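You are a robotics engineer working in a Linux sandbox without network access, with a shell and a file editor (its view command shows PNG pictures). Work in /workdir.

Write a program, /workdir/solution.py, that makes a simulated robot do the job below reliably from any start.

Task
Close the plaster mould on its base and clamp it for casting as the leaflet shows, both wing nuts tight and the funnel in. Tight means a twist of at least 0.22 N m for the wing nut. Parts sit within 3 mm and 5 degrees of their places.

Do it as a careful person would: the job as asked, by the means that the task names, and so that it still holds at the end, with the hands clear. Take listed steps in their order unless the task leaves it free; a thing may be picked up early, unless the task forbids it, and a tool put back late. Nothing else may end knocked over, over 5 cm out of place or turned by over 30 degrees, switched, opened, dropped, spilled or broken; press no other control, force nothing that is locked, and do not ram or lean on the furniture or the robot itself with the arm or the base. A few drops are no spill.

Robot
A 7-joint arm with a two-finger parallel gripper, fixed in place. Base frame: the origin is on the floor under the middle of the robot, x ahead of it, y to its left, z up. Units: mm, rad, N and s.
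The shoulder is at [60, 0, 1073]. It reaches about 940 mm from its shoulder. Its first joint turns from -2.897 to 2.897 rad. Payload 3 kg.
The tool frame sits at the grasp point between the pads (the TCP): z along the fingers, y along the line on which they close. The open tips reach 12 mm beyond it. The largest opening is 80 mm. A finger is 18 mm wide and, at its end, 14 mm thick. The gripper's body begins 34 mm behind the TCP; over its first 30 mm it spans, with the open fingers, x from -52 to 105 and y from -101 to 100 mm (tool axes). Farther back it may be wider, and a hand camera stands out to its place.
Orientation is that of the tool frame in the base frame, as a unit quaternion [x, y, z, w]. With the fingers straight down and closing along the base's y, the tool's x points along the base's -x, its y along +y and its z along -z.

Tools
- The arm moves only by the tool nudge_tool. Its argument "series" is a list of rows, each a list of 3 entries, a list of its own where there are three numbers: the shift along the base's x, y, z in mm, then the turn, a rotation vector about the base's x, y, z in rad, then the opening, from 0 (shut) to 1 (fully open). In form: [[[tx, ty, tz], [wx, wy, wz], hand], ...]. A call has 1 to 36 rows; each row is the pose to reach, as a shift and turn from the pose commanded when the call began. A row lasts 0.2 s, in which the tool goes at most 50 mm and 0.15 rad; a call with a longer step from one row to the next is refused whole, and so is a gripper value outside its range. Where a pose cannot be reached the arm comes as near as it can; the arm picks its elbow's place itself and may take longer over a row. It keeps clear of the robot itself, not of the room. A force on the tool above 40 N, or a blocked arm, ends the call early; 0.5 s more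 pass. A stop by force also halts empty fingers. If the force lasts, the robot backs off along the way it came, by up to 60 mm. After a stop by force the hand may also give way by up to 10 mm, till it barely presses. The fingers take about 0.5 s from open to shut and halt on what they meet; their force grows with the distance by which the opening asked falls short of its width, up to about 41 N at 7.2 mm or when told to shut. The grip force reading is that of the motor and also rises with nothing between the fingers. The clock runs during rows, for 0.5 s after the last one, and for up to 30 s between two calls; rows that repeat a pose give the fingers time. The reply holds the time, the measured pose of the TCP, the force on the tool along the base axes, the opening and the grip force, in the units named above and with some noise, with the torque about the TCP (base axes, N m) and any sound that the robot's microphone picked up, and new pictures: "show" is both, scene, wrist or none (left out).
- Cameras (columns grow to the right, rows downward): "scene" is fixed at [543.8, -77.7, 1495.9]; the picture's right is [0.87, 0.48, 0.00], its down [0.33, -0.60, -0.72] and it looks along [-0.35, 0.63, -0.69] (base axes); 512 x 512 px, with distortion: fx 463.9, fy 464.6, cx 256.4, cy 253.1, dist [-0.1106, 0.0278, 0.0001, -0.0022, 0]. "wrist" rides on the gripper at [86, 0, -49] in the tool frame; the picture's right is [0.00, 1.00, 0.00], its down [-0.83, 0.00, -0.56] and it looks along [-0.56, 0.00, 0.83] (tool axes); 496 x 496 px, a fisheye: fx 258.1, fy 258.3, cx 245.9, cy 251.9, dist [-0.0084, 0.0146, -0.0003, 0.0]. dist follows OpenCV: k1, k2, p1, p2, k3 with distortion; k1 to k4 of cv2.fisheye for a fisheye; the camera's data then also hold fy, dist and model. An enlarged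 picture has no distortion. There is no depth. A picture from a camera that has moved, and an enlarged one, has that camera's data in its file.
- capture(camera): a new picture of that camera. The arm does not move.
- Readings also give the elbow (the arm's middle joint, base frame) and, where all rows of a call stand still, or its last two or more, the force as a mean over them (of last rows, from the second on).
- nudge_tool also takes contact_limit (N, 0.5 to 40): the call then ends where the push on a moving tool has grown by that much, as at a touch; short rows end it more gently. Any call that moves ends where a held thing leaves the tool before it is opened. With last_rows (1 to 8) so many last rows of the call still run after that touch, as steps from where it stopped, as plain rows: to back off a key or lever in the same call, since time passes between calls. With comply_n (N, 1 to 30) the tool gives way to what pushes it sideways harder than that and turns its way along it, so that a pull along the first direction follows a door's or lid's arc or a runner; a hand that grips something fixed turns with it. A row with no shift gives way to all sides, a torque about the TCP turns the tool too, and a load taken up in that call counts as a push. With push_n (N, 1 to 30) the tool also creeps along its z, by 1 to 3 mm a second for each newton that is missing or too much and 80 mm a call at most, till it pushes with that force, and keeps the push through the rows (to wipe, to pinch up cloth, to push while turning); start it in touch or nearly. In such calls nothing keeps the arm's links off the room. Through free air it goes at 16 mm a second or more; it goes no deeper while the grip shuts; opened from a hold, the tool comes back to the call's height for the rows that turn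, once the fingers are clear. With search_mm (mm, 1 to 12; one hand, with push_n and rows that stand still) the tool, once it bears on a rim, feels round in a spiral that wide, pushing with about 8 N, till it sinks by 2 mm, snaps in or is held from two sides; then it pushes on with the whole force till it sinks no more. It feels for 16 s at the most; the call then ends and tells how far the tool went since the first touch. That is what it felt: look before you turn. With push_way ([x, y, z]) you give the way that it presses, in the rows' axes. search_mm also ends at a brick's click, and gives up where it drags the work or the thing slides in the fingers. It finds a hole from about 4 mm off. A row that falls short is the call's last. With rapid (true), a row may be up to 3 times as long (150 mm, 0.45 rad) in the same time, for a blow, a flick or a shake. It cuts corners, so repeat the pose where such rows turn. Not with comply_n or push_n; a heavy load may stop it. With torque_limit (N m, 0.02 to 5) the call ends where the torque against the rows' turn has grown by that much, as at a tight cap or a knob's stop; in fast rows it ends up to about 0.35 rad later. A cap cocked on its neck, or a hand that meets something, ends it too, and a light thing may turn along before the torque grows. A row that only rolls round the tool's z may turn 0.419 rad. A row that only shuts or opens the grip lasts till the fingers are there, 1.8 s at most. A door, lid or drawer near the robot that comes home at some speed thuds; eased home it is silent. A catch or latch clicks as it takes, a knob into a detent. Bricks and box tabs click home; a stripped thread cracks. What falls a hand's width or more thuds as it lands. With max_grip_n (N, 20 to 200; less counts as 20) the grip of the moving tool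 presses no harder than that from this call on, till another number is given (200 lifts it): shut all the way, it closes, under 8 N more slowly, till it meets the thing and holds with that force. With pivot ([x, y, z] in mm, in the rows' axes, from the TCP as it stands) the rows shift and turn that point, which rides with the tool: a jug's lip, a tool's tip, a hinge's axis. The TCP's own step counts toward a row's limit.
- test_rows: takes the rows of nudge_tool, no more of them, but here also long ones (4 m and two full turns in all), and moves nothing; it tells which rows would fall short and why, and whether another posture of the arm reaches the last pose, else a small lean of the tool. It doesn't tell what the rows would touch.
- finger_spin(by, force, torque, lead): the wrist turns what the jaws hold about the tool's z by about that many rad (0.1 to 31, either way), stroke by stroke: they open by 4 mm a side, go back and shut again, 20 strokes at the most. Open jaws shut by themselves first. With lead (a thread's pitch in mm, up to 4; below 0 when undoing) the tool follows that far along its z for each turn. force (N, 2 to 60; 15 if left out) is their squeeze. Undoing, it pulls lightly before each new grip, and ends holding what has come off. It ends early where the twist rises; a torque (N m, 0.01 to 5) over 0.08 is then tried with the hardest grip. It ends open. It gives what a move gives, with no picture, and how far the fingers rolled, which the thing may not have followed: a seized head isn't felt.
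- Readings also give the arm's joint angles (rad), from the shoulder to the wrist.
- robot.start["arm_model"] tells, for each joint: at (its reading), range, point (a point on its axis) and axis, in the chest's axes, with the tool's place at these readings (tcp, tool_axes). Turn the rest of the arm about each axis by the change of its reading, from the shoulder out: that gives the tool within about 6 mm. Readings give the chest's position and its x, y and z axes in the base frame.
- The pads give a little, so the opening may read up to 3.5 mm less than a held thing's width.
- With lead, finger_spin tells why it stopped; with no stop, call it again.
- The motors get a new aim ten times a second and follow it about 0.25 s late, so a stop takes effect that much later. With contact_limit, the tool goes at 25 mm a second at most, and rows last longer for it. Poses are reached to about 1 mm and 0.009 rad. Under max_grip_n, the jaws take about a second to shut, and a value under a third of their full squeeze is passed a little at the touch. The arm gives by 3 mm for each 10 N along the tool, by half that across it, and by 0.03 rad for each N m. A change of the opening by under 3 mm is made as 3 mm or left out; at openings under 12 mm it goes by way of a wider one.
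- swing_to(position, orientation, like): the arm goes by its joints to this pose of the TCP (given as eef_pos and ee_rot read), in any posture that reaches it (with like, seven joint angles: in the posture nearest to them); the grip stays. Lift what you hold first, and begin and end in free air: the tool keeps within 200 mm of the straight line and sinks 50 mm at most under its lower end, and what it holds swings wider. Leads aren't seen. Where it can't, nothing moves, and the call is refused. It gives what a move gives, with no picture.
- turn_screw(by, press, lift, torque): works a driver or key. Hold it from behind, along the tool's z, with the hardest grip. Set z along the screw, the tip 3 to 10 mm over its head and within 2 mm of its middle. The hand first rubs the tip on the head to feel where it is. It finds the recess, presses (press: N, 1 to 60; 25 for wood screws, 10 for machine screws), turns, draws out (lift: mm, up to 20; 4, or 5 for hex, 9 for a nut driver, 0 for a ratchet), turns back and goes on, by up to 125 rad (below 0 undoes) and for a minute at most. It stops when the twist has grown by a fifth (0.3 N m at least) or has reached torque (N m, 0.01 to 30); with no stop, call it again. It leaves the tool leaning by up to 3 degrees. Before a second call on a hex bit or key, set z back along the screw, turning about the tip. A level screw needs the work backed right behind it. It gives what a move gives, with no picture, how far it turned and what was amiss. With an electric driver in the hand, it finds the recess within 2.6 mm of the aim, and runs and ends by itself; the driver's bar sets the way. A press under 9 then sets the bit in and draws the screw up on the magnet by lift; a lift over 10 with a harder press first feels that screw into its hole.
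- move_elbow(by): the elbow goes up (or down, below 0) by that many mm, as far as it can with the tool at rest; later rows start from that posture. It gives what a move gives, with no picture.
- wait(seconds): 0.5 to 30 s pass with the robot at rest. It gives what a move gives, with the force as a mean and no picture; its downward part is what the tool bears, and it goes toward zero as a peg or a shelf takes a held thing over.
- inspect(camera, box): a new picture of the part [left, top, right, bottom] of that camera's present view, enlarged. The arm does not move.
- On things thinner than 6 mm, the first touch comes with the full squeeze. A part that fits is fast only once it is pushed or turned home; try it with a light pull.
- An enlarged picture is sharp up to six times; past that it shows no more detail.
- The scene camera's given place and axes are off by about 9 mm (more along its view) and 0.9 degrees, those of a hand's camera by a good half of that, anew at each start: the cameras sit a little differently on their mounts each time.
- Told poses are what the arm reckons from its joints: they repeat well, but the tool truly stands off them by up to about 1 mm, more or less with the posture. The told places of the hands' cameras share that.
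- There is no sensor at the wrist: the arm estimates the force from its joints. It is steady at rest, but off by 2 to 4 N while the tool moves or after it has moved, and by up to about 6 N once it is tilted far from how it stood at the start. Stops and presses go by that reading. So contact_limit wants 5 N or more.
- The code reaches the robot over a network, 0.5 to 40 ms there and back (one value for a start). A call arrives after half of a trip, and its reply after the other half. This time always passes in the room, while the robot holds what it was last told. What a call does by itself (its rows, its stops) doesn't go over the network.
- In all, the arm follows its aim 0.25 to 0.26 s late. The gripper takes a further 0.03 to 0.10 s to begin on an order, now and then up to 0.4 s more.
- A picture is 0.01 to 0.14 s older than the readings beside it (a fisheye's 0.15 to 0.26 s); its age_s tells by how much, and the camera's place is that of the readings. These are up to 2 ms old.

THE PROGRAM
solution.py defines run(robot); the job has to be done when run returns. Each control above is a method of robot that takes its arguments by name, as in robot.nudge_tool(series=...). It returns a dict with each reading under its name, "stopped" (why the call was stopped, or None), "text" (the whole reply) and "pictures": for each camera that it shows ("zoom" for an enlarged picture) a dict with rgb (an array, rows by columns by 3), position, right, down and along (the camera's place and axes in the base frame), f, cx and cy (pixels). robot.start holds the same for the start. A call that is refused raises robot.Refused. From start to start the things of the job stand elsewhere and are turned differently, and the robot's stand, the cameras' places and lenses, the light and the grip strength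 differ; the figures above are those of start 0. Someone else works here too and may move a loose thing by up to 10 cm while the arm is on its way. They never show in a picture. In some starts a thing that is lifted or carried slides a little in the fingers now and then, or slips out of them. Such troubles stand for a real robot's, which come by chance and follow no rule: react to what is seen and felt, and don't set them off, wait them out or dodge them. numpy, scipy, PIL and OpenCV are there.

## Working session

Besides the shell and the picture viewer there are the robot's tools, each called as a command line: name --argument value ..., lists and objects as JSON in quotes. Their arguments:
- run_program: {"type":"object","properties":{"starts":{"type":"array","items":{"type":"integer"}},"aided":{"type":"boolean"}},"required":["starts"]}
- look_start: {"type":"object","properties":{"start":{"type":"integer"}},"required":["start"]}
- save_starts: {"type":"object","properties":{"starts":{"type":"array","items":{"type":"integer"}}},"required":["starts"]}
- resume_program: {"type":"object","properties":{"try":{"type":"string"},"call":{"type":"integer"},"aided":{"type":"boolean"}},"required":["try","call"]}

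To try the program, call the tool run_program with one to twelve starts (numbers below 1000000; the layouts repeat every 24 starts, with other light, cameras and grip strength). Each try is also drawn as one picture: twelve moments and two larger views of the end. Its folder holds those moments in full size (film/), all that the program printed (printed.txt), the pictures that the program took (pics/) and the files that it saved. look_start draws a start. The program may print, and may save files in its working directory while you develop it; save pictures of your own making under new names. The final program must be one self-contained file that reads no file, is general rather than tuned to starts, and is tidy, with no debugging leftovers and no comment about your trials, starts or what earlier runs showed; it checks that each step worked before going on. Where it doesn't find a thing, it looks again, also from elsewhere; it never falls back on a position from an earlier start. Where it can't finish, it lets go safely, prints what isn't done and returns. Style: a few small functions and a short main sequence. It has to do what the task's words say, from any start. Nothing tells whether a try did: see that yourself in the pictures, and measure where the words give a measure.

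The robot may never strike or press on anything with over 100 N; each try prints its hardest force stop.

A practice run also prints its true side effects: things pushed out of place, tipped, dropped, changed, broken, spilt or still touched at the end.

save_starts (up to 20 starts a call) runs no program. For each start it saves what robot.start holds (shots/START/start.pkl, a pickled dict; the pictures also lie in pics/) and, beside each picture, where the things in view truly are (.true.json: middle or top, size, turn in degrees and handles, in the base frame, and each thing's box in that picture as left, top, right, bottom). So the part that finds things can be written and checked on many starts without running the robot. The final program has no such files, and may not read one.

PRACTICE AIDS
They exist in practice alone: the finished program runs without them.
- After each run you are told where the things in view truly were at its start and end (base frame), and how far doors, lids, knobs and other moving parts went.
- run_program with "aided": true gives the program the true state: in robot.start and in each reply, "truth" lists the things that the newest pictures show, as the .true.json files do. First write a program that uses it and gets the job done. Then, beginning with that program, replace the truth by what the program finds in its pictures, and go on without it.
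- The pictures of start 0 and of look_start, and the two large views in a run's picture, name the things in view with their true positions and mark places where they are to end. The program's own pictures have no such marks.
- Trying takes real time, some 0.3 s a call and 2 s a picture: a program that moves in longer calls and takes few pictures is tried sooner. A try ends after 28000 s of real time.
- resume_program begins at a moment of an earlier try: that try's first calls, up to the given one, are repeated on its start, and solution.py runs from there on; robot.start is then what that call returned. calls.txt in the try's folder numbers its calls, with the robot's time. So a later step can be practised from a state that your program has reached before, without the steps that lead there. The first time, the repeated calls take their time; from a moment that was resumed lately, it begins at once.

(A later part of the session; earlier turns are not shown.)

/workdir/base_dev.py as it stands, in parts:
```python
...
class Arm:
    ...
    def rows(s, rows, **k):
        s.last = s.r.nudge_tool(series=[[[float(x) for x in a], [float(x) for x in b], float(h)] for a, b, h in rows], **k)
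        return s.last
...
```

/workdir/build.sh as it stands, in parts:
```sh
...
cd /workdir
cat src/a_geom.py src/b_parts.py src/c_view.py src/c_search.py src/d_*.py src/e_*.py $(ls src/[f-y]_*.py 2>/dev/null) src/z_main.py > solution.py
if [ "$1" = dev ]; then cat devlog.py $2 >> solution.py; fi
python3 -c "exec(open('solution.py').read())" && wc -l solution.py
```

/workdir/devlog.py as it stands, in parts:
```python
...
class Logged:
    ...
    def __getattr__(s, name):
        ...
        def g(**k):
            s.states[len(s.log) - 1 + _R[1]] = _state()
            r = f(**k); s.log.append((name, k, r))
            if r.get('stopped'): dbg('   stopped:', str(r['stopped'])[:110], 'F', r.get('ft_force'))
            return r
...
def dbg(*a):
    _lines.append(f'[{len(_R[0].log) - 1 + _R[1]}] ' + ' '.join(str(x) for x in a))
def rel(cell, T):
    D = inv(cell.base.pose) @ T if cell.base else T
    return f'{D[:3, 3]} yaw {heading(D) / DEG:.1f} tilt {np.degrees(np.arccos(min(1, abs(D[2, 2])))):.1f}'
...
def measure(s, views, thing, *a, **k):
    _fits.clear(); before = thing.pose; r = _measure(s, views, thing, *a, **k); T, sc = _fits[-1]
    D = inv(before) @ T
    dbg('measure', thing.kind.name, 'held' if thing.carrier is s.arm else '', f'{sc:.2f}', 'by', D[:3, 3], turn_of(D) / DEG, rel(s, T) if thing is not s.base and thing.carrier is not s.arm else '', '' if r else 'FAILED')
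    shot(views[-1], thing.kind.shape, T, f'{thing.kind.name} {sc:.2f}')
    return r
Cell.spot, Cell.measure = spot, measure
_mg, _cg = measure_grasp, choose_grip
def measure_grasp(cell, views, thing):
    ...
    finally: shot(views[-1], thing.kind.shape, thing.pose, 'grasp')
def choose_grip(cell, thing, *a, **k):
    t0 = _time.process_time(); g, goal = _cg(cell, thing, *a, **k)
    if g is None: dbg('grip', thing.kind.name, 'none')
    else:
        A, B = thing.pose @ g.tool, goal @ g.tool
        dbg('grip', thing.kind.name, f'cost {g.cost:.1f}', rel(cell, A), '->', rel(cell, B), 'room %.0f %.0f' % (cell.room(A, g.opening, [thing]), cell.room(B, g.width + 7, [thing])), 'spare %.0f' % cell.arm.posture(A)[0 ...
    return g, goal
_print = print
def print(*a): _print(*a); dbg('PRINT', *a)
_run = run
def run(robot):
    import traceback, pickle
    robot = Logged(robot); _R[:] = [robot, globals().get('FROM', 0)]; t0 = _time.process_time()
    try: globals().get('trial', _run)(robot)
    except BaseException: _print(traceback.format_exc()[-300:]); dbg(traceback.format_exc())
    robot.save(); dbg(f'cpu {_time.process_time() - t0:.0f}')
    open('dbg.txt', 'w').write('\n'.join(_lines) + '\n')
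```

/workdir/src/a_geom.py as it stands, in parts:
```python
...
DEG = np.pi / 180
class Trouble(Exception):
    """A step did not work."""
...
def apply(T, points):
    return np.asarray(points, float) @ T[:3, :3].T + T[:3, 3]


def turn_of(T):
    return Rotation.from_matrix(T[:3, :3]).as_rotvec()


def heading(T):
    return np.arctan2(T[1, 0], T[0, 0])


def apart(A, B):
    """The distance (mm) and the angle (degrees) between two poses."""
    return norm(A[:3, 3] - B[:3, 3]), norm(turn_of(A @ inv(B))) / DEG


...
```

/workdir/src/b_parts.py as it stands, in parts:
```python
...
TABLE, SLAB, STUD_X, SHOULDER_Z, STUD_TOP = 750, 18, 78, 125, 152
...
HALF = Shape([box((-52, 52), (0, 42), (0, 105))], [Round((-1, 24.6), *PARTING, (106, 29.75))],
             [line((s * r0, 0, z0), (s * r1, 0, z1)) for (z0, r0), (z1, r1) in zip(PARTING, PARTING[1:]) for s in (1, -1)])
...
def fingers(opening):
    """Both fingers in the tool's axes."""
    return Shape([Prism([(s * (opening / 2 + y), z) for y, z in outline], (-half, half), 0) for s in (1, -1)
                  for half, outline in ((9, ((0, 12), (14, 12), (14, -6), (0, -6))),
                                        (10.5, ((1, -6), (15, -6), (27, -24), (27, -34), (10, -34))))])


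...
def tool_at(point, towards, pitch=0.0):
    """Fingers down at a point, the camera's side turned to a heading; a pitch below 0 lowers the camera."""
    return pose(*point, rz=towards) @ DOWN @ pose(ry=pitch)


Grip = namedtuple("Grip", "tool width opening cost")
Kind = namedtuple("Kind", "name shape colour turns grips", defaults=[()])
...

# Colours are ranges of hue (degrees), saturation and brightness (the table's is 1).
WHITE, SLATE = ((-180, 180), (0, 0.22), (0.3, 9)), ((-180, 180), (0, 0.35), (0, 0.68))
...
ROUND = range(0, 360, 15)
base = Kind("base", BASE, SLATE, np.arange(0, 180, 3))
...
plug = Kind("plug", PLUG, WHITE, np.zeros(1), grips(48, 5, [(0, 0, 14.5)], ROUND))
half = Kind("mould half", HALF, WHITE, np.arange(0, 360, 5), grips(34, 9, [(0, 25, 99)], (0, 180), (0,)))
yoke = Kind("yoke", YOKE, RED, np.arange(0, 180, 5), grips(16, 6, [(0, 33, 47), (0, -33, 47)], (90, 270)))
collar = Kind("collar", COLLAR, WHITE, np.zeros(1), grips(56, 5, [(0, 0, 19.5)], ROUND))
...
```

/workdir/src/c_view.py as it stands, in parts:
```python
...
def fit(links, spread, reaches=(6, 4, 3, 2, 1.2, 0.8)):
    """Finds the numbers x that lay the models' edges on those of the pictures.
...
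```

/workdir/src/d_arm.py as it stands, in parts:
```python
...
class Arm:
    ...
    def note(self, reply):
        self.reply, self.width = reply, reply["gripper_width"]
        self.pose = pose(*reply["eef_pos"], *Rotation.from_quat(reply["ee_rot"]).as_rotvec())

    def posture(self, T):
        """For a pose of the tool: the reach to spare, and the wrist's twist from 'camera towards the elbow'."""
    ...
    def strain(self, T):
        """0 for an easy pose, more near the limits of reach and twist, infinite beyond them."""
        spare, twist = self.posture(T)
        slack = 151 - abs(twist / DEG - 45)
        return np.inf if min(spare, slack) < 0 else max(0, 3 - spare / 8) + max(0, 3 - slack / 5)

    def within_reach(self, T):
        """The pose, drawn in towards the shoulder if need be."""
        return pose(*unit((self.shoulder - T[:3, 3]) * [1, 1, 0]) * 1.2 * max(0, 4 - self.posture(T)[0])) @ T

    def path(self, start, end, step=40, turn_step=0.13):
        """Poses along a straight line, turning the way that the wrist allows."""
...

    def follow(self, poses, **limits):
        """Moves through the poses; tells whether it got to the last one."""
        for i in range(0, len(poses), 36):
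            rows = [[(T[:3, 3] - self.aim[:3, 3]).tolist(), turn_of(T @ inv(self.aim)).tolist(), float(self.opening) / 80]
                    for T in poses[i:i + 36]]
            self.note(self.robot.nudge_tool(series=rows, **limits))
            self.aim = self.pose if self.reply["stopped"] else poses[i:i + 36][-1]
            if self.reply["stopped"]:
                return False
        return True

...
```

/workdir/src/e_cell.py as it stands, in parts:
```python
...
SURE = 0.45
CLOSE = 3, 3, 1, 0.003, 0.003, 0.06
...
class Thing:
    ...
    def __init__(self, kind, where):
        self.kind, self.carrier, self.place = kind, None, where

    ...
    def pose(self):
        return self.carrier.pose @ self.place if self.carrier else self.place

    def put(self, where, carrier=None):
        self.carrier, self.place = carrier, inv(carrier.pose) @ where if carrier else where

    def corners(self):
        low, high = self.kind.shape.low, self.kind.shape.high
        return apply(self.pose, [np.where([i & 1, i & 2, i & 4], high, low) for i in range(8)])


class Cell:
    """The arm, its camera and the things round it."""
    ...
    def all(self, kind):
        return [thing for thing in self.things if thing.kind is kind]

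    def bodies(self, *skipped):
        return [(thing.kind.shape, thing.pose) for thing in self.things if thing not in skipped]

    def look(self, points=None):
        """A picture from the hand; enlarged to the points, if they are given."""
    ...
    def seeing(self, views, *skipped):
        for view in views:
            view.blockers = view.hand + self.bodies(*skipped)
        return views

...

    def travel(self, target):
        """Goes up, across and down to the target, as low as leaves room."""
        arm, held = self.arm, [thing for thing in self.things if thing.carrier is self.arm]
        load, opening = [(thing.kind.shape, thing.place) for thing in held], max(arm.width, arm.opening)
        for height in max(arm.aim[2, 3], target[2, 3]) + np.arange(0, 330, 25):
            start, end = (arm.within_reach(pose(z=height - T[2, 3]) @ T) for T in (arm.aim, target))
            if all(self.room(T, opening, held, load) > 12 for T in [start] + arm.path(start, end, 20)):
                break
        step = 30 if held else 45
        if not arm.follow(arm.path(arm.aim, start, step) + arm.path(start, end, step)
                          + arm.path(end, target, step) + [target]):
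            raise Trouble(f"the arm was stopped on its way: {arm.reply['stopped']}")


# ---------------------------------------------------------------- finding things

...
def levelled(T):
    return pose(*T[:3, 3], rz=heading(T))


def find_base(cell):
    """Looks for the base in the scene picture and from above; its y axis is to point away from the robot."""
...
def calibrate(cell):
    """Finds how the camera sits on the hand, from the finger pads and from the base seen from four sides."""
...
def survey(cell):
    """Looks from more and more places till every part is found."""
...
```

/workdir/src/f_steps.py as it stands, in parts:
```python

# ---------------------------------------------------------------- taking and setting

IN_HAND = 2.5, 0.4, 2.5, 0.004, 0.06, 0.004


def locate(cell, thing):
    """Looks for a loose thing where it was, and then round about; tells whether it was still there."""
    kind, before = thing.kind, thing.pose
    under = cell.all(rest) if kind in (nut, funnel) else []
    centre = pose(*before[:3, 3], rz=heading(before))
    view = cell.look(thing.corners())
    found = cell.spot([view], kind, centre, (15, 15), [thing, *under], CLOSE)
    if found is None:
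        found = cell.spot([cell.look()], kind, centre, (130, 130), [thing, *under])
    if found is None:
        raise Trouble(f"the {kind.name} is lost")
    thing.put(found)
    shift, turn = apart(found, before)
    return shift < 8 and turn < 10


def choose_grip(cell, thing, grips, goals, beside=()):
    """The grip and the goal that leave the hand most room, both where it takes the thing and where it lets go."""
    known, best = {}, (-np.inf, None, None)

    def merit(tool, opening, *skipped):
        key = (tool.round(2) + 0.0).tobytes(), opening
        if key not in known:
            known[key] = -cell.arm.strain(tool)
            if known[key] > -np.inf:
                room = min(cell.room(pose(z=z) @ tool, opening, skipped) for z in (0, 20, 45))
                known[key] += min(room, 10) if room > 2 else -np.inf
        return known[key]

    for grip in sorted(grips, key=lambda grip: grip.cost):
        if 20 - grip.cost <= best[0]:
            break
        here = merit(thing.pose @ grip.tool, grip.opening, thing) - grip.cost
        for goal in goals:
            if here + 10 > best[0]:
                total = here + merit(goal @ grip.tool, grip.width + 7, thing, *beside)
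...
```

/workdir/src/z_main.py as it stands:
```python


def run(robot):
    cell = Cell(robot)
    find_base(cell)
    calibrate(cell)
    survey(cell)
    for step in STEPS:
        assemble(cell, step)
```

```bash
cd /workdir && python3 - <<'E'
p='src/b_parts.py'; s=open(p).read()
a=s.index('Grip = namedtuple'); b=s.index('# Colours are')
s=s[:a]+'''Grip = namedtuple("Grip", "tool width opening cost lean", defaults=[0])
Kind = namedtuple("Kind", "name shape colour turns grips", defaults=[()])


def grips(width, play, points, headings, pitches=(0, 12, -12, 24, -24, 36, -36), cost=0.0):
    """Ways to hold a part; a pitched hand is raised so that its fingertips come no lower."""
    return [Grip(pose(z=9 * abs(np.sin(p * DEG)) + 12 * np.cos(p * DEG) - 12) @ tool_at(point, h * DEG, p * DEG),
                 width, width + 2 * play, cost + abs(p) / 8 + i / 2)
            for i, point in enumerate(points) for h in headings for p in pitches]


def leaning(plain):
    """The grips, and the same with the hand leant sideways to reach farther; the part follows as the jaws shut."""
    return plain + [grip._replace(opening=78, cost=grip.cost + abs(lean) / 3, lean=lean * DEG)
                    for grip in plain for lean in (9, -9, 18, -18, 26, -26)]


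'''+s[b:]
s=s.replace('''half = Kind("mould half", HALF, WHITE, np.arange(0, 360, 5), grips(34, 9, [(0, 25, 99)], (0, 180), (0,)))''',
'''half = Kind("mould half", HALF, WHITE, np.arange(0, 360, 5), grips(34, 9, [(0, 25, 99)], (0, 180), (0,))
            + leaning(grips(42, 10, [(26, 21, 92), (-26, 21, 92)], (0, 180), cost=6)))''')
open(p,'w').write(s)

p='src/d_arm.py'; s=open(p).read()
a=s.index('    def follow(')
s=s[:a]+'''    def rows(self, poses):
        return [[(T[:3, 3] - self.aim[:3, 3]).tolist(), turn_of(T @ inv(self.aim)).tolist(), float(self.opening) / 80]
                for T in poses]

    def follow(self, poses, **limits):
        """Moves through the poses; tells whether it got to the last one."""
        for i in range(0, len(poses), 36):
            self.note(self.robot.nudge_tool(series=self.rows(poses[i:i + 36]), **limits))
            self.aim = self.pose if self.reply["stopped"] else poses[i:i + 36][-1]
            if self.reply["stopped"]:
                return False
        return True

    def move(self, target, step=40, **limits):
        return self.follow(self.path(self.aim, target, step) + [target], **limits)

    def go(self, target, step=10, **limits):
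        """A short, exact move: it makes up for how far the tool now stands off its aim."""
        return self.move(target @ inv(self.pose) @ self.aim, step, **limits)

    def rise(self, height, step=20):
        return self.move(self.within_reach(pose(z=height) @ self.aim), step)

    def roll(self, angle, sink, step, **limits):
        """Turns about the tool's own axis, clockwise from above."""
        return self.follow([self.aim @ pose(z=s * sink, rz=s * angle)
                            for s in np.linspace(0, 1, int(abs(angle) / step) + 2)[1:]], **limits)

    def jaws(self, opening):
        self.opening = opening
        self.follow([self.aim] * 3)
'''
open(p,'w').write(s)

p='src/e_cell.py'; s=open(p).read()
s=s.replace("self.kind, self.carrier, self.place = kind, None, where","self.kind, self.carrier, self.place, self.step = kind, None, where, None")
a=s.index('    def travel('); b=s.index('# ---------------------------------------------------------------- finding')
s=s[:a]+'''    def held(self):
        return [thing for thing in self.things if thing.carrier is self.arm]

    def travel(self, target):
        """Goes across to the target, rising on the way as far as it takes to leave room."""
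        arm, held = self.arm, self.held()
        load, opening = [(thing.kind.shape, thing.place) for thing in held], max(arm.width, arm.opening)
        height, step = (arm.aim[2, 3], 30) if held else (max(arm.aim[2, 3], target[2, 3]), 40)

        def lifted(T):
            return arm.within_reach(pose(z=height - T[2, 3]) @ T)

        poses = [arm.aim]
        for T in arm.path(arm.aim, target, step - 8):
            while height < TABLE + 380 and self.room(lifted(T), opening, held, load) < 12:
                height += 15
            for corner in lifted(poses[-1]), lifted(T):
                if max(apart(poses[-1], corner)) > 0.01:
                    poses += arm.path(poses[-1], corner, step, 0.14)
        if not arm.follow(poses[1:] + arm.path(poses[-1], target, step) + [target]):
            raise Trouble(f"the arm was stopped on its way ({arm.reply['stopped']})")


'''+s[b:]
open(p,'w').write(s)

open('src/f_steps.py','w').write('''

# ---------------------------------------------------------------- taking and setting

IN_HAND = 2.5, 0.6, 2.5, 0.015, 0.06, 0.006
SETTLED = 2, 2, 2, 0.03, 0.03, 0.05


def locate(cell, thing):
    """Looks for a loose thing where it was, and then round about; tells whether it was still there."""
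    kind, before = thing.kind, thing.pose
    under = cell.all(rest) if kind in (nut, funnel) else []
    centre = pose(*before[:3, 3], rz=heading(before))
    view = cell.look(thing.corners())
    found = cell.spot([view], kind, centre, (15, 15), [thing, *under], CLOSE)
    if found is None:
        found = cell.spot([cell.look()], kind, centre, (130, 130), [thing, *under])
    if found is None:
        cell.things.remove(thing)
        raise Trouble(f"the {kind.name} is not where it was")
    thing.put(found)
    shift, turn = apart(found, before)
    return shift < 8 and (turn < 10 or abs(turn - 180) < 10 and kind is not half)


def choose_grip(cell, thing, goals, beside=(), accept=None):
    """The merit, the grip and the goal that leave the hand most room, where it takes the thing and where it lets go."""
    known, best = {}, (-np.inf, None, None)

    def merit(tool, opening, *skipped):
        key = (tool.round(2) + 0.0).tobytes(), opening
        if key not in known:
            known[key] = -cell.arm.strain(tool)
            if known[key] > -np.inf:
                room = min(cell.room(tool @ pose(z=-back), opening, skipped) for back in (0, 20, 45))
                known[key] += min(room, 10) if room > 2 else -np.inf
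        return known[key]

    for grip in sorted(thing.kind.grips, key=lambda grip: grip.cost):
        if 20 - grip.cost <= best[0]:
            break
        here = merit(thing.pose @ grip.tool @ pose(rx=grip.lean), grip.opening, thing) - grip.cost
        for goal in goals:
            if here + 10 > best[0]:
                skipped = beside if grip.tool[0, 3] == 0 else ()
                total = here + merit(goal @ grip.tool, grip.width + 7, thing, *skipped)
                if total > best[0] and (accept is None or accept(grip, goal)):
                    best = total, grip, goal
    return best


def pick_up(cell, thing, grip):
    """Takes the thing; tells False, and leaves it, if it is no longer where it was."""
    arm, before = cell.arm, thing.pose
    arm.opening = grip.opening
    tool = before @ grip.tool @ pose(rx=grip.lean)
    clear = (thing.corners()[:, 2].max() - tool[2, 3] + 17) / -tool[2, 2]
    cell.travel(arm.within_reach(pose(z=30) @ tool @ pose(z=-clear)))
    if not locate(cell, thing):
        return False
    if apart(thing.pose, before)[1] > 90:
        thing.put(thing.pose @ pose(rz=np.pi))
    tool = thing.pose @ grip.tool @ pose(rx=grip.lean)
    arm.go(tool @ pose(z=-clear))
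    if not arm.go(tool, 4, contact_limit=8):
        arm.move(tool @ pose(z=-clear))
        raise Trouble(f"the fingers met something above the {thing.kind.name}")
    arm.jaws(0)
    if not -3 < arm.width - grip.width < 3 + 30 * abs(grip.lean):
        arm.jaws(grip.opening)
        arm.move(tool @ pose(z=-clear))
        raise Trouble(f"the fingers missed the {thing.kind.name}")
    thing.carrier, thing.place, thing.step = arm, inv(grip.tool), None
    if not arm.rise(32 if thing.kind is funnel else 20, 8):
        raise Trouble(f"the {thing.kind.name} did not come up")
    return True


def measure_grasp(cell, views, thing):
    """Corrects where the thing sits in the fingers."""
    kind, place = thing.kind, thing.place
    cell.seeing(views, thing)
    x, support = fit([(v, kind.shape, lambda x: inv(cell.mount) @ pose(*x) @ place) for v in views], IN_HAND,
                     (8, 5, 3, 2, 1.2, 0.8))
    if support < SURE:
        raise Trouble(f"the {kind.name} is not seen in the fingers")
    thing.place = pose(*x) @ place
    return x, support


def aim_at(cell, thing, place, offset):
    """Holds the thing near its place on the base and measures both; returns the tool's pose for that place."""
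    cell.travel(cell.base.pose @ offset @ place @ inv(thing.place))
    target = apply(cell.base.pose @ place @ inv(thing.pose), thing.corners())
    views = [cell.look(), cell.look(np.vstack([thing.corners(), target]))]
    measure_grasp(cell, views, thing)
    if not cell.measure(views, cell.base):
        raise Trouble("the base is not where it was")
    return cell.base.pose @ place @ inv(thing.place)


def lower(arm, tool, press):
    """Presses the load down at this pose of the tool; tells whether it got there."""
    arm.go(pose(z=-2 - 0.3 * press) @ tool, 2.5, contact_limit=press)
    return arm.pose[2, 3] - tool[2, 3] < 2 and arm.width > 5


def let_go(cell, thing, play, carrier=None):
    """Opens the fingers and draws them back over the thing."""
    arm = cell.arm
    arm.move(arm.pose)
    thing.put(thing.pose, carrier)
    arm.jaws(arm.width + play)
    clear = (thing.corners()[:, 2].max() - arm.pose[2, 3] + 17) / -arm.pose[2, 2]
    back = arm.within_reach(arm.aim @ pose(z=-clear))
    arm.follow(arm.path(arm.aim, back, 6) + arm.path(back, arm.within_reach(pose(z=28) @ back), 14))


def put_down(cell, thing, goal):
    """Sets the held thing on the table."""
    cell.travel(pose(z=18) @ goal @ inv(thing.place))
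    try:
        measure_grasp(cell, [cell.look(), cell.look(thing.corners())], thing)
    finally:
        lower(cell.arm, pose(z=-6) @ goal @ inv(thing.place), 8)
        let_go(cell, thing, 14)


def free_spots(cell, thing):
    """Poses for the thing on the bare table, well within reach, the nearest and roomiest first."""
    table, shape = levelled(cell.base.pose) @ pose(z=-SLAB), thing.kind.shape
    middle = (shape.low + shape.high) / 2 * [1, 1, 0] + [0, 0, shape.low[2]]
    others = np.vstack([apply(where, other.skin) for other, where in cell.bodies(thing)])
    spots = []
    for x in range(-320, 321, 20):
        for y in range(-120, 141, 20):
            spot = table @ pose(x, y)
            room = norm(others[:, :2] - spot[:2, 3], axis=1).min() - norm((shape.high - shape.low)[:2]) / 2
            if abs(x) > 100 and room > 6 and 380 < norm(spot[:2, 3] - cell.arm.shoulder[:2]) < 760:
                spots.append((norm(spot[:2, 3] - thing.pose[:2, 3]) - 4 * min(room, 50), x, y))
    chosen = []
    for _, x, y in sorted(spots):
        if all(np.hypot(x - a, y - b) > 70 for a, b in chosen):
            chosen.append((x, y))
            yield [table @ pose(x, y, rz=turn * DEG) @ pose(*-middle) for turn in range(0, 360, 30)]


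# ---------------------------------------------------------------- the steps of the leaflet

Step = namedtuple("Step", "name kind place hover")
BAR_TOP, NUT_START, PITCH = 142, 149.4, 1.25
STEPS = [Step("foot plug", plug, pose(), pose(z=22)),
         Step("rear half", half, pose(), pose(0, 12, 28)),
         Step("front half", half, pose(rz=np.pi), pose(0, -20, 28)),
         Step("first yoke", yoke, pose(41, 0, 72.5), pose(z=48)),
         Step("second yoke", yoke, pose(-41, 0, 72.5), pose(z=48)),
         Step("collar", collar, pose(z=100), pose(z=28)),
         Step("clamp bar", bar, pose(z=126), pose(z=36)),
         Step("first wing nut", nut, pose(-STUD_X, 0, NUT_START), pose(z=15)),
         Step("second wing nut", nut, pose(STUD_X, 0, NUT_START), pose(z=15)),
         Step("funnel", funnel, pose(z=BAR_TOP), pose(z=36))]


def plan(cell, thing, step):
    """The best way to take the thing straight to the step's place."""
    kind = step.kind
    alike = [0] if kind is half else [0, 180] if kind in (yoke, bar) else ROUND
    beside = [other for other in cell.all(half) if other.step and kind is half]

    def leaves_a_turn(grip, goal):
        return cell.arm.posture(goal @ grip.tool)[1] > 150 * DEG

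    return choose_grip(cell, thing, [cell.base.pose @ step.place @ pose(rz=turn * DEG) for turn in alike],
                       beside, leaves_a_turn if kind is nut else None)


def make_handy(cell, thing, step):
    """Moves a thing that cannot go straight to its place to a spot from which it can."""
    def leads_on(grip, goal):
        key, before = goal.tobytes(), thing.place
        if key not in merits:
            thing.place = goal
            merits[key] = plan(cell, thing, step)[0]
            thing.place = before
        return merits[key] > 10

    merits = {}
    for goals in islice(free_spots(cell, thing), 6):
        _, grip, goal = choose_grip(cell, thing, goals, accept=leads_on)
        if grip:
            return pick_up(cell, thing, grip) and put_down(cell, thing, goal)
    raise Trouble(f"there is no way to take the {thing.kind.name}")


def in_place(cell, thing, place):
    """Looks whether the thing sits in its place on the base."""
    views = [cell.look(), cell.look(thing.corners())]
    if not (cell.measure(views, cell.base) and cell.measure(views, thing, SETTLED)):
        return False
    shift, turn = apart(thing.place, place)
    return shift < 2.2 and turn < 3


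def seat(cell, thing, step, place):
    """Brings the held thing down into its place; a half slides the last bit sideways, round the plug."""
    arm = cell.arm
    tool = aim_at(cell, thing, place, step.hover)
    if step.kind is half:
        arm.go(pose(*cell.base.pose[:3, 1] * 8 * np.sign(step.hover[1, 3])) @ pose(z=2) @ tool)
        arm.go(pose(z=1) @ tool, 1.5, contact_limit=6)
    else:
        arm.go(pose(z=step.hover[2, 3] - 7) @ tool)
    return lower(arm, tool, 6 if step.kind is nut else 12)


def fork(cell, thing):
    """The tool's pose with the fingers on both sides of the nut's wings, as far wound back as the wrist allows."""
    forks = [levelled(thing.pose) @ tool_at((0, 0, 19), towards) for towards in (0, np.pi)]
    return max((T for T in forks if cell.arm.strain(T) < 2.5), key=lambda T: cell.arm.posture(T)[1])


def tighten(cell, thing):
    """Drives the wings round with the edges of the fingers, stroke by stroke, till the twist stops them twice."""
    arm, stops, lag = cell.arm, 0, 48 * DEG
    arm.opening = 26
    for _ in range(24):
        cell.travel(pose(z=30) @ fork(cell, thing))
        if not cell.measure([cell.look(thing.corners())], thing, (1, 1, 2, 0.02, 0.02, 0.15)):
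            raise Trouble("the wing nut is not seen on its stud")
        if stops >= 2 and thing.place[2, 3] < BAR_TOP + 1.5:
            return
        start = fork(cell, thing)
        if not arm.go(start, 5, contact_limit=8):
            raise Trouble("the fingers met the wings of the nut")
        arm.roll(min(np.pi + lag, arm.posture(start)[1] + 98 * DEG), 0, 0.12, torque_limit=0.4)
        stops = stops + 1 if "torque" in (arm.reply["stopped"] or "") else 0
        turned = max(0, (heading(start) - heading(arm.pose)) % (2 * np.pi) - lag)
        thing.place = thing.place @ pose(z=-PITCH * turned / (2 * np.pi), rz=-turned)
        arm.roll(-0.25, 0, 0.12)
        arm.rise(30, 15)
    raise Trouble("the wing nut does not get tight")


def assemble(cell, step):
    """Works at a step; the thing is marked with the step once it is seen to be done."""
    arm, loose = cell.arm, [thing for thing in cell.all(step.kind) if not thing.step]
    plans = [(*plan(cell, thing, step), thing) for thing in loose]
    awkward_first = -1 if step is STEPS[1] else 1
    _, grip, goal, thing = max(plans, key=lambda p: (p[1] is not None, awkward_first * p[0]))
    if grip is None:
        return make_handy(cell, thing, step)
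    place = inv(cell.base.pose) @ goal
    if not pick_up(cell, thing, grip):
        return
    if not seat(cell, thing, step, place):
        raise Trouble(f"the {step.name} does not go down")
    if step.kind is nut:
        arm.roll(arm.posture(arm.aim)[1] + 95 * DEG, 1.6, 0.15, torque_limit=0.3)
        thing.place = pose(z=-0.6) @ thing.place
    let_go(cell, thing, 3.5 if step is STEPS[2] else 8, cell.base)
    if step.kind is nut:
        tighten(cell, thing)
        for other in cell.all(nut):
            if other.step:
                tighten(cell, other)
    elif not in_place(cell, thing, place):
        raise Trouble(f"the {step.name} is not in its place")
    thing.step = step.name


def steps_left(cell):
    return [step for step in STEPS if step.name not in [thing.step for thing in cell.things]]


def recover(cell):
    """Frees the hand and takes stock again."""
    arm = cell.arm
    for thing in cell.held():
        if arm.width < 5:
            cell.things.remove(thing)
            raise RuntimeError("dropped")
        arm.rise(45, 10)
        goals = next(free_spots(cell, thing))
        put_down(cell, thing, max(goals, key=lambda goal: -arm.strain(goal @ inv(thing.place))
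                                  + min(10, cell.room(goal @ inv(thing.place), arm.width + 14, [thing]))))
    survey(cell)


def work(cell):
    for _ in range(30):
        if not steps_left(cell):
            return
        try:
            assemble(cell, steps_left(cell)[0])
        except Trouble as trouble:
            print(f"Trying again, as {trouble}.")
            recover(cell)
''')
open('src/z_main.py','w').write('''

def run(robot):
    cell = Cell(robot)
    find_base(cell)
    calibrate(cell)
    survey(cell)
    work(cell)
    print("Not done:", [step.name for step in steps_left(cell)])
''')
p='devlog.py'; s=open(p).read()
a=s.index('def choose_grip('); b=s.index('_print = print')
s=s[:a]+'''_pu, _lo = pick_up, lower
def pick_up(cell, thing, g):
    A = thing.pose @ g.tool @ pose(rx=g.lean)
    dbg('PICK', thing.kind.name, f'cost {g.cost:.1f} lean {g.lean / DEG:.0f}', rel(cell, A), 'room %.0f' % cell.room(A, g.opening, [thing]), 'spare %.0f twist %.0f' % (cell.arm.posture(A)[0], cell.arm.posture(A)[1] / DEG))
    return _pu(cell, thing, g)
def lower(arm, tool, press):
    r = _lo(arm, tool, press); dbg('lower', r, arm.pose[:3, 3] - tool[:3, 3], arm.reply['ft_force']); return r
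'''+s[b:]
s=s.replace("_mg, _cg = measure_grasp, choose_grip","_mg = measure_grasp")
s=s.replace("if r.get('stopped'): dbg('   stopped:', str(r['stopped'])[:110], 'F', r.get('ft_force'))","if r.get('stopped') and 'as was asked' not in r['stopped']: dbg('   stopped:', str(r['stopped'])[:70], 'F', r.get('ft_force'), 'Mz', r['moment'][2], r['eef_pos'])")
s=s.replace("_print(traceback.format_exc()[-300:])","_print(traceback.format_exc()[-90:])")
open(p,'w').write(s)
E
./build.sh dev
```

```text
1135 solution.py
```

run_program --starts '[2,6,9]' --aided true

```text
start 2: the program ran to its end; ended at 866 s after 383 calls; force stops 0; side effects: none; picture: runs/017_start2/film.png
truly, at the start (base frame, mm): plaster foot plug middle [437.0, 655.0, 761.0], turned 164.0 degrees; plaster mould half middle [226.0, 834.0, 802.0], turned 44.0 degrees; plaster mould half middle [518.0, 478.0, 802.0], turned -64.0 degrees; mould yoke middle [493.0, 294.0, 773.0], turned -86.0 degrees; mould yoke middle [431.0, 390.0, 773.0], turned 33.0 degrees; plaster collar middle [181.0, 521.0, 763.0], turned 145.0 degrees; clamp bar middle [293.0, 383.0, 758.0], turned -50.0 degrees; slip funnel middle [114.0, 750.0, 788.0], turned 125.0 degrees; wing nut middle [150.0, 700.0, 791.0], turned 35.0 degrees; wing nut middle [178.0, 661.0, 791.0], turned 35.0 degrees; casting base middle [325.0, 566.0, 835.0], turned -45.0 degrees
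truly, at the end (base frame, mm): plaster mould half middle [338.0, 580.0, 820.0], turned -46.0 degrees; plaster mould half middle [312.0, 553.0, 820.0], turned 135.0 degrees; mould yoke middle [354.0, 537.0, 864.0], turned 135.0 degrees; mould yoke middle [296.0, 596.0, 864.0], turned 135.0 degrees; plaster collar middle [326.0, 566.0, 881.0], turned 24.0 degrees; clamp bar middle [326.0, 567.0, 902.0], turned 135.0 degrees; slip funnel middle [325.0, 566.0, 918.0], turned -46.0 degrees; wing nut middle [380.0, 510.0, 921.0], turned 84.0 degrees; wing nut middle [270.0, 621.0, 921.0], turned 75.0 degrees; casting base middle [325.0, 566.0, 835.0], turned -45.0 degrees; funnel rest middle [143.0, 710.0, 768.0], turned -55.0 degrees; leaflet middle [505.0, 824.0, 883.0], turned -45.0 degrees
truly, parts that move: spares box back clip turns from 0 (shut) to 120 (open) degrees: 0 at the start, 0 to 0 on the way, 0 at the end; rib box back clip turns from 0 (shut) to 120 (open) degrees: 0 at the start, 0 to 0 on the way, 0 at the end; tool box back clip turns from 0 (shut) to 120 (open) degrees: 0 at the start, 0 to 0 on the way, 0 at the end
Trying again, as the base is not where it was.
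Not done: []

start 6: the program ran to its end; ended at 784 s after 397 calls; force stops 0; side effects: none; picture: runs/017_start6/film.png
truly, at the start (base frame, mm): plaster foot plug middle [257.0, 572.0, 761.0], turned -49.0 degrees; plaster mould half middle [299.0, 846.0, 802.0], turned 165.0 degrees; plaster mould half middle [674.0, 492.0, 802.0], turned 110.0 degrees; mould yoke middle [601.0, 365.0, 773.0], turned 135.0 degrees; mould yoke middle [504.0, 418.0, 773.0], turned 45.0 degrees; plaster collar middle [107.0, 645.0, 763.0], turned -101.0 degrees; clamp bar middle [396.0, 436.0, 758.0], turned -56.0 degrees; slip funnel middle [211.0, 732.0, 788.0], turned 134.0 degrees; wing nut middle [254.0, 687.0, 791.0], turned 44.0 degrees; wing nut middle [288.0, 653.0, 791.0], turned 44.0 degrees; red picture tile middle [693.0, 177.0, 757.0], turned 140.0 degrees; casting base middle [431.0, 601.0, 835.0], turned -45.0 degrees; blue picture tile middle [757.0, 247.0, 757.0], turned -140.0 degrees
truly, at the end (base frame, mm): plaster mould half middle [418.0, 588.0, 820.0], turned 135.0 degrees; plaster mould half middle [445.0, 614.0, 820.0], turned -45.0 degrees; mould yoke middle [403.0, 631.0, 864.0], turned 135.0 degrees; mould yoke middle [460.0, 573.0, 864.0], turned -45.0 degrees; plaster collar middle [431.0, 602.0, 881.0], turned 65.0 degrees; clamp bar middle [431.0, 600.0, 902.0], turned 135.0 degrees; slip funnel middle [211.0, 732.0, 788.0], turned 134.0 degrees; wing nut middle [376.0, 656.0, 921.0], turned 82.0 degrees; wing nut middle [287.0, 653.0, 791.0], turned 44.0 degrees; blue picture tile middle [757.0, 247.0, 757.0], turned -140.0 degrees; casting base middle [431.0, 601.0, 835.0], turned -45.0 degrees; red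 picture tile middle [693.0, 177.0, 757.0], turned 140.0 degrees; spares box back clip middle [919.0, 523.0, 836.0], turned to 0.0 degrees (shut 0.0, open 120.0); orange picture tile middle [764.0, 113.0, 757.0], turned 55.0 degrees
truly, parts that move: spares box back clip turns from 0 (shut) to 120 (open) degrees: 0 at the start, 0 to 0 on the way, 0 at the end; tool box back clip turns from 0 (shut) to 120 (open) degrees: 0 at the start, 0 to 0 on the way, 0 at the end
Trying again, as the rear half does not go down.
Trying again, as the mould half is not where it was.
Trying again, as the base is not where it was.
Trying again, as there is no way to take the wing nut.
Trying again, as there is no way to take the wing nut.
Trying again, as there is no way to take the wing nut.
Trying again, as there is no way to take the wing nut.
Trying again, as there is no way to take the wing nut.
Trying again, as there is no way to take the wing nut.
Trying again, as there is no way to take the wing nut.
Trying again, as there is no way to take the wing nut.
Trying again, as there is no way to take the wing nut.
Trying again, as there is no way to take the wing nut.
Trying again, as there is no way to take the wing nut.
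Trying again, as there is no way to take the wing nut.
Trying again, as there is no way to take the wing nut.
Trying again, as there is no way to take the wing nut.
Trying again, as there is no way to take the wing nut.
Trying again, as there is no way to take the wing nut.
Trying again, as there is no way to take the wing nut.
Trying again, as there is no way to take the wing nut.
Trying again, as there is no way to take the wing nut.
Not done: ['second wing nut', 'funnel']

start 9: the program ran to its end; ended at 451 s after 222 calls; force stops 0; side effects: none; picture: runs/017_start9/film.png
truly, at the start (base frame, mm): plaster foot plug middle [246.0, 605.0, 761.0], turned 90.0 degrees; plaster mould half middle [375.0, 792.0, 802.0], turned -102.0 degrees; plaster mould half middle [557.0, 657.0, 802.0], turned -47.0 degrees; mould yoke middle [623.0, 304.0, 773.0], turned 43.0 degrees; mould yoke middle [567.0, 429.0, 773.0], turned 94.0 degrees; plaster collar middle [143.0, 704.0, 763.0], turned -76.0 degrees; clamp bar middle [368.0, 456.0, 758.0], turned -35.0 degrees; slip funnel middle [261.0, 749.0, 788.0], turned 119.0 degrees; wing nut middle [291.0, 695.0, 791.0], turned 29.0 degrees; wing nut middle [314.0, 653.0, 791.0], turned 29.0 degrees; casting base middle [467.0, 566.0, 835.0], turned -45.0 degrees; funnel rest middle [285.0, 706.0, 768.0], turned -61.0 degrees
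truly, at the end (base frame, mm): plaster foot plug middle [467.0, 566.0, 779.0], turned 15.0 degrees; plaster mould half middle [479.0, 579.0, 820.0], turned -45.0 degrees; plaster mould half middle [557.0, 657.0, 802.0], turned -47.0 degrees; mould yoke middle [623.0, 304.0, 773.0], turned 43.0 degrees; mould yoke middle [567.0, 429.0, 773.0], turned 94.0 degrees; plaster collar middle [143.0, 704.0, 763.0], turned -76.0 degrees; clamp bar middle [368.0, 456.0, 758.0], turned -35.0 degrees; slip funnel middle [261.0, 749.0, 788.0], turned 119.0 degrees; wing nut middle [291.0, 695.0, 791.0], turned 29.0 degrees; wing nut middle [314.0, 653.0, 791.0], turned 29.0 degrees; blue picture tile middle [792.0, 212.0, 757.0], turned -140.0 degrees; red picture tile middle [728.0, 141.0, 757.0], turned 140.0 degrees; casting base middle [467.0, 566.0, 835.0], turned -45.0 degrees; spares box back clip middle [954.0, 487.0, 836.0], turned to 0.0 degrees (shut 0.0, open 120.0); orange picture tile middle [799.0, 78.0, 757.0], turned 55.0 degrees
truly, parts that move: spares box back clip turns from 0 (shut) to 120 (open) degrees: 0 at the start, 0 to 0 on the way, 0 at the end
Trying again, as there is no way to take the mould half.
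Trying again, as there is no way to take the mould half.
Trying again, as there is no way to take the mould half.
Trying again, as there is no way to take the mould half.
Trying again, as there is no way to take the mould half.
Trying again, as there is no way to take the mould half.
Trying again, as there is no way to take the mould half.
Trying again, as there is no way to take the mould half.
Trying again, as there is no way to take the mould half.
Trying again, as there is no way to take the mould half.
Trying again, as there is no way to take the mould half.
Trying again, as there is no way to take the mould half.
Trying again, as there is no way to take the mould half.
Trying again, as there is no way to take the mould half.
Trying again, as there is no way to take the mould half.
Trying again, as there is no way to take the mould half.
Trying again, as there is no way to take the mould half.
Trying again, as there is no way to take the mould half.
Trying again, as there is no way to take the mould half.
Trying again, as there is no way to take the mould half.
Trying again, as there is no way to take the mould half.
Trying again, as there is no way to take the mould half.
Trying again, as there is no way to take the mould half.
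Trying again, as there is no way to take the mould half.
Trying again, as there is no way to take the mould half.
Trying again, as there is no way to take the mould half.
Trying again, as there is no way to take the mould half.
Trying again, as there is no way to take the mould half.
Not done: ['front half', 'first yoke', 'second yoke', 'collar', 'clamp bar', 'first wing nut', 'second wing nut', 'funnel']
```

```bash
cd /workdir; grep -v "measure base  0.[6-9]\|\[19\] spot" runs/017_start2/dbg.txt | cut -c1-170 | awk '!/measure wing/ || (++n%4==0)'
```

```text
[0] spot base 1 0.75 next 0.31 [353.  561.2 777. ] yaw 134.7 tilt 0.9 
[3] spot base 1 0.72 next 0.35 [322.5 565.  768.2] yaw -45.4 tilt 0.5 
[19] PICK plug cost 0.0 lean 0 [ 15.8 140.8  -3.5] yaw -120.0 tilt 0.0 room 19 spare 38 twist -45
[21] spot plug 1 0.85 next 0.25 [ 15.1 141.5 -19.9] yaw -0.0 tilt 0.0 
[28] grasp plug [-0.7  0.1 -2. ] [0.  0.1 0. ] 0.84 w 47.2
[30] lower True [ 0.6 -0.  -0.2] [0.3, -0.2, 0.2]
[35] measure plug  0.91 by [ 0.6  0.  -0.4] [-0.2 -0.   0. ] [-0.1  0.5 -0.6] yaw 150.1 tilt 0.2 
[35] PICK mould half cost 12.0 lean 9 [-262.   143.2   76.9] yaw 89.1 tilt 25.6 room 30 spare 3 twist 143
[37] spot mould half 1 0.94 next 0.42 [-241.4  118.2  -18.7] yaw 89.2 tilt 0.1 
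[44] grasp mould half [-0.9  0.  -0.3] [-0.   9.8  0.2] 0.91 w 42.0
[47] lower True [-1.1  1.9 -0.3] [1.0, 0.7, 7.7]
[52] measure mould half  0.88 by [-0.1 -0.6 -0.3] [0.  0.1 0.2] [-2.  -0.3 -0.6] yaw 0.5 tilt 0.1 
[52] PICK mould half cost 0.0 lean 0 [200.5  79.1  80.5] yaw -19.2 tilt 0.1 room 30 spare 133 twist 70
[54] spot mould half 1 0.91 next 0.38 [192.2  56.6 -18.5] yaw -19.3 tilt 0.1 
[61] grasp mould half [0.4 0.4 0.5] [0.2 0.3 0.3] 0.90 w 33.2
[62] lower False [ 0.2 -0.1  5.5] [-0.1, -0.5, -2.7]
[65] PICK mould half cost 0.0 lean 0 [200.4  63.8  80.3] yaw -180.0 tilt 0.2 room 30 spare 148 twist -91
[67] spot mould half 1 0.95 next 0.37 [200.1  39.8 -18.9] yaw -0.1 tilt 0.1 
[75] grasp mould half [ 0.3 -0.4  0.2] [-0.3  0.2 -0.1] 0.90 w 33.2
[78] lower True [ 0.1  0.4 -0.8] [-1.0, -3.2, -0.2]
[83] measure mould half  0.85 by [0.2 0.7 0.1] [ 0.3 -0.1  0.2] [-0.3  0.1 -0.6] yaw -180.0 tilt 0.1 
[83] PICK yoke cost 0.0 lean 0 [289.1 -98.1  28.5] yaw -131.2 tilt 0.1 room 16 spare 299 twist -32
[85] spot yoke 1 0.97 next 0.65 [310.1 -72.  -19.1] yaw 139.0 tilt 0.1 
[93] grasp yoke [ 0.1 -0.1 -0.6] [-0.3  0.7  0.3] 0.93 w 15.5
[95] lower True [0.3 0.3 0.1] [-0.7, -2.5, 10.1]
[100] measure yoke  0.90 by [ 0.  -0.3 -0.5] [ 0.5 -0.1 -0.2] [41.   0.3 72.1] yaw -0.2 tilt 0.6 
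[100] PICK yoke cost 0.0 lean 0 [167.  -42.4  28.5] yaw -11.6 tilt 0.1 room 30 spare 248 twist 74
[102] spot yoke 1 0.94 next 0.78 [198.4 -48.9 -19.2] yaw 78.0 tilt 0.1 
[109] grasp yoke [ 0.8 -0.1  0.4] [-0.  -0.7 -0.2] 0.96 w 15.5
[111] lower True [-0.   0.6 -0.6] [0.9, -2.7, 2.1]
[116] measure yoke  0.96 by [-0.3 -0.1 -0. ] [ 0.3 -0.   0.2] [-41.5   0.4  71.8] yaw -179.4 tilt 0.4 
[116] PICK collar cost 0.0 lean 0 [ -70.4 -133.6    1. ] yaw 104.9 tilt 0.1 room 18 spare 255 twist 163
[118] spot collar 1 0.94 next 0.26 [ -70.1 -133.1  -18.5] yaw -0.1 tilt 0.1 
[125] grasp collar [ 0.7  0.1 -0.4] [-0.2  0.2  0. ] 0.89 w 55.5
[127] lower True [ 0.1  0.3 -0.6] [0.2, -3.1, 9.5]
[132] measure collar  0.88 by [ 0.3  0.2 -0.5] [ 0.1 -0.2  0. ] [-0.2 -0.  99.1] yaw -120.0 tilt 0.2 
[132] PICK bar cost 0.0 lean 0 [ 106.4 -151.6   -3.8] yaw -5.1 tilt 0.1 room 20 spare 338 twist 71
[134] spot bar 1 0.86 next 0.51 [ 106.2 -151.6  -18.7] yaw -5.2 tilt 0.1 
[141] grasp bar [-0.  -0.   0.3] [0.  0.1 0.2] 0.90 w 37.5
[141] measure base  0.00 by [0. 0. 0.] [0.1 0.1 0. ]  FAILED
[141] PRINT Trying again, as the base is not where it was.
[145] grasp bar [ 0.1 -0.   0. ] [-0.1 -0.   0. ] 0.89 w 37.5
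[146] lower False [0.1 0.1 5.4] [-1.6, -1.9, 0.5]
[155] PICK bar cost 1.5 lean 0 [305.    0.3  -4.5] yaw 0.2 tilt 0.3 room 30 spare 196 twist 99
[157] spot bar 1 0.92 next 0.53 [259.8  -0.2 -19.2] yaw -179.8 tilt 0.1 
[164] grasp bar [-0.2 -0.   0. ] [-0.2 -0.2  0.1] 0.93 w 37.5
[166] lower True [ 0.3  0.9 -0.6] [-2.2, -5.2, 9.7]
[171] measure bar  0.90 by [ 0.  -0.2  0. ] [-0.2 -0.   0. ] [ -0.5   0.7 125.6] yaw -0.0 tilt 0.0 
[171] PICK wing nut cost 0.0 lean 0 [-170.8  -37.6   32.7] yaw -9.6 tilt 0.1 room 10 spare 126 twist 45
[173] spot wing nut 1 0.77 next 0.64 [-170.9  -37.5   10.6] yaw -97.6 tilt 0.1 
[180] grasp wing nut [-0.4 -0.  -1. ] [-0.5  0.2  0. ] 0.82 w 39.2
[182] lower True [-0.  -0.1 -0.8] [0.8, -1.4, -0.2]
[207] measure wing nut  0.93 by [-0.1  0.2  0.1] [-0.  -0.   0.6] [-77.9   0.  146.2] yaw -70.3 tilt 0.1 
[231] measure wing nut  0.93 by [-0.  -0.1  0.1] [0.  0.1 0.5] [-78.1  -0.1 143.3] yaw -68.5 tilt 0.1 
[251]    stopped: stopped in row 32: the torque grew by the amount asked; the commanded  F [-0.4, -1.5, -0.5] Mz -0.06 [270.5, 620.2, 928.2]
[255] measure wing nut  0.93 by [-0.4 -0.2  0.5] [-0.1 -0.3 -4.4] [-78.3   0.3 141.3] yaw -47.0 tilt 0.3 
[257]    stopped: stopped in row 10: the torque grew by the amount asked; the commanded  F [-0.8, -2.4, -1.0] Mz 0.06 [270.4, 621.5, 927.6]
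[261] PICK wing nut cost 0.0 lean 0 [-218.4  -30.1   32.6] yaw -10.3 tilt 0.1 room 14 spare 92 twist 42
[263] spot wing nut 1 0.84 next 0.67 [-218.7  -29.5   11.1] yaw -99.5 tilt 0.1 
[270] grasp wing nut [-0.2  0.  -0.7] [ 0.2 -0.1  0. ] 0.84 w 39.2
[272] lower True [-0.3 -0.3 -0.1] [-0.2, -1.7, -1.2]
[291] measure wing nut  0.93 by [-0.   0.3 -0.2] [-0.1  0.1  0.6] [ 78.2  -0.5 146.6] yaw 99.0 tilt 0.2 
[315] measure wing nut  0.93 by [ 0.1 -0.3 -0.1] [-0.   0.1  0.8] [ 78.6  -0.3 144.1] yaw 100.9 tilt 0.1 
[339] measure wing nut  0.92 by [-0.1 -0.2 -0. ] [ 0.1 -0.1  0.7] [ 78.4  -0.7 142. ] yaw 103.1 tilt 0.2 
[341]    stopped: stopped in row 29: the torque grew by the amount asked; the commanded  F [-0.2, -1.7, -0.1] Mz 0.19 [380.5, 510.0, 929.1]
[347]    stopped: stopped in row 10: the torque grew by the amount asked; the commanded  F [-1.0, -2.3, -1.6] Mz 0.0 [380.5, 510.2, 928.6]
[355]    stopped: stopped in row 9: the torque grew by the amount asked; the commanded p F [0.0, -2.4, -0.2] Mz 0.31 [270.6, 621.5, 928.2]
[359] measure wing nut  0.92 by [ 0.2  0.2 -0.2] [ 0.   0.  -1.3] [-77.6  -0.4 141.3] yaw -56.0 tilt 0.2 
[361]    stopped: stopped in row 10: the torque grew by the amount asked; the commanded  F [-0.7, -0.9, -1.3] Mz 0.04 [270.3, 620.6, 928.6]
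[365] PICK funnel cost 0.0 lean 0 [-279.1  -21.7   49.8] yaw -129.3 tilt 0.0 room 30 spare 47 twist -80
[368] spot funnel 1 0.83 next 0.28 [-279.9  -20.3   10. ] yaw 170.7 tilt 0.1 
[376] grasp funnel [-0.   0.  -1.4] [-0.1  0.6  0. ] 0.79 w 55.0
[378] lower True [ 0.2  0.3 -0.1] [-0.8, -2.1, 9.5]
[383] measure funnel  0.85 by [-0.6 -0.1 -0.4] [ 0.8 -0.4  0. ] [ -0.8   0.2 141.6] yaw -0.5 tilt 0.6 
[383] PRINT Not done: []
[383] cpu 44
```

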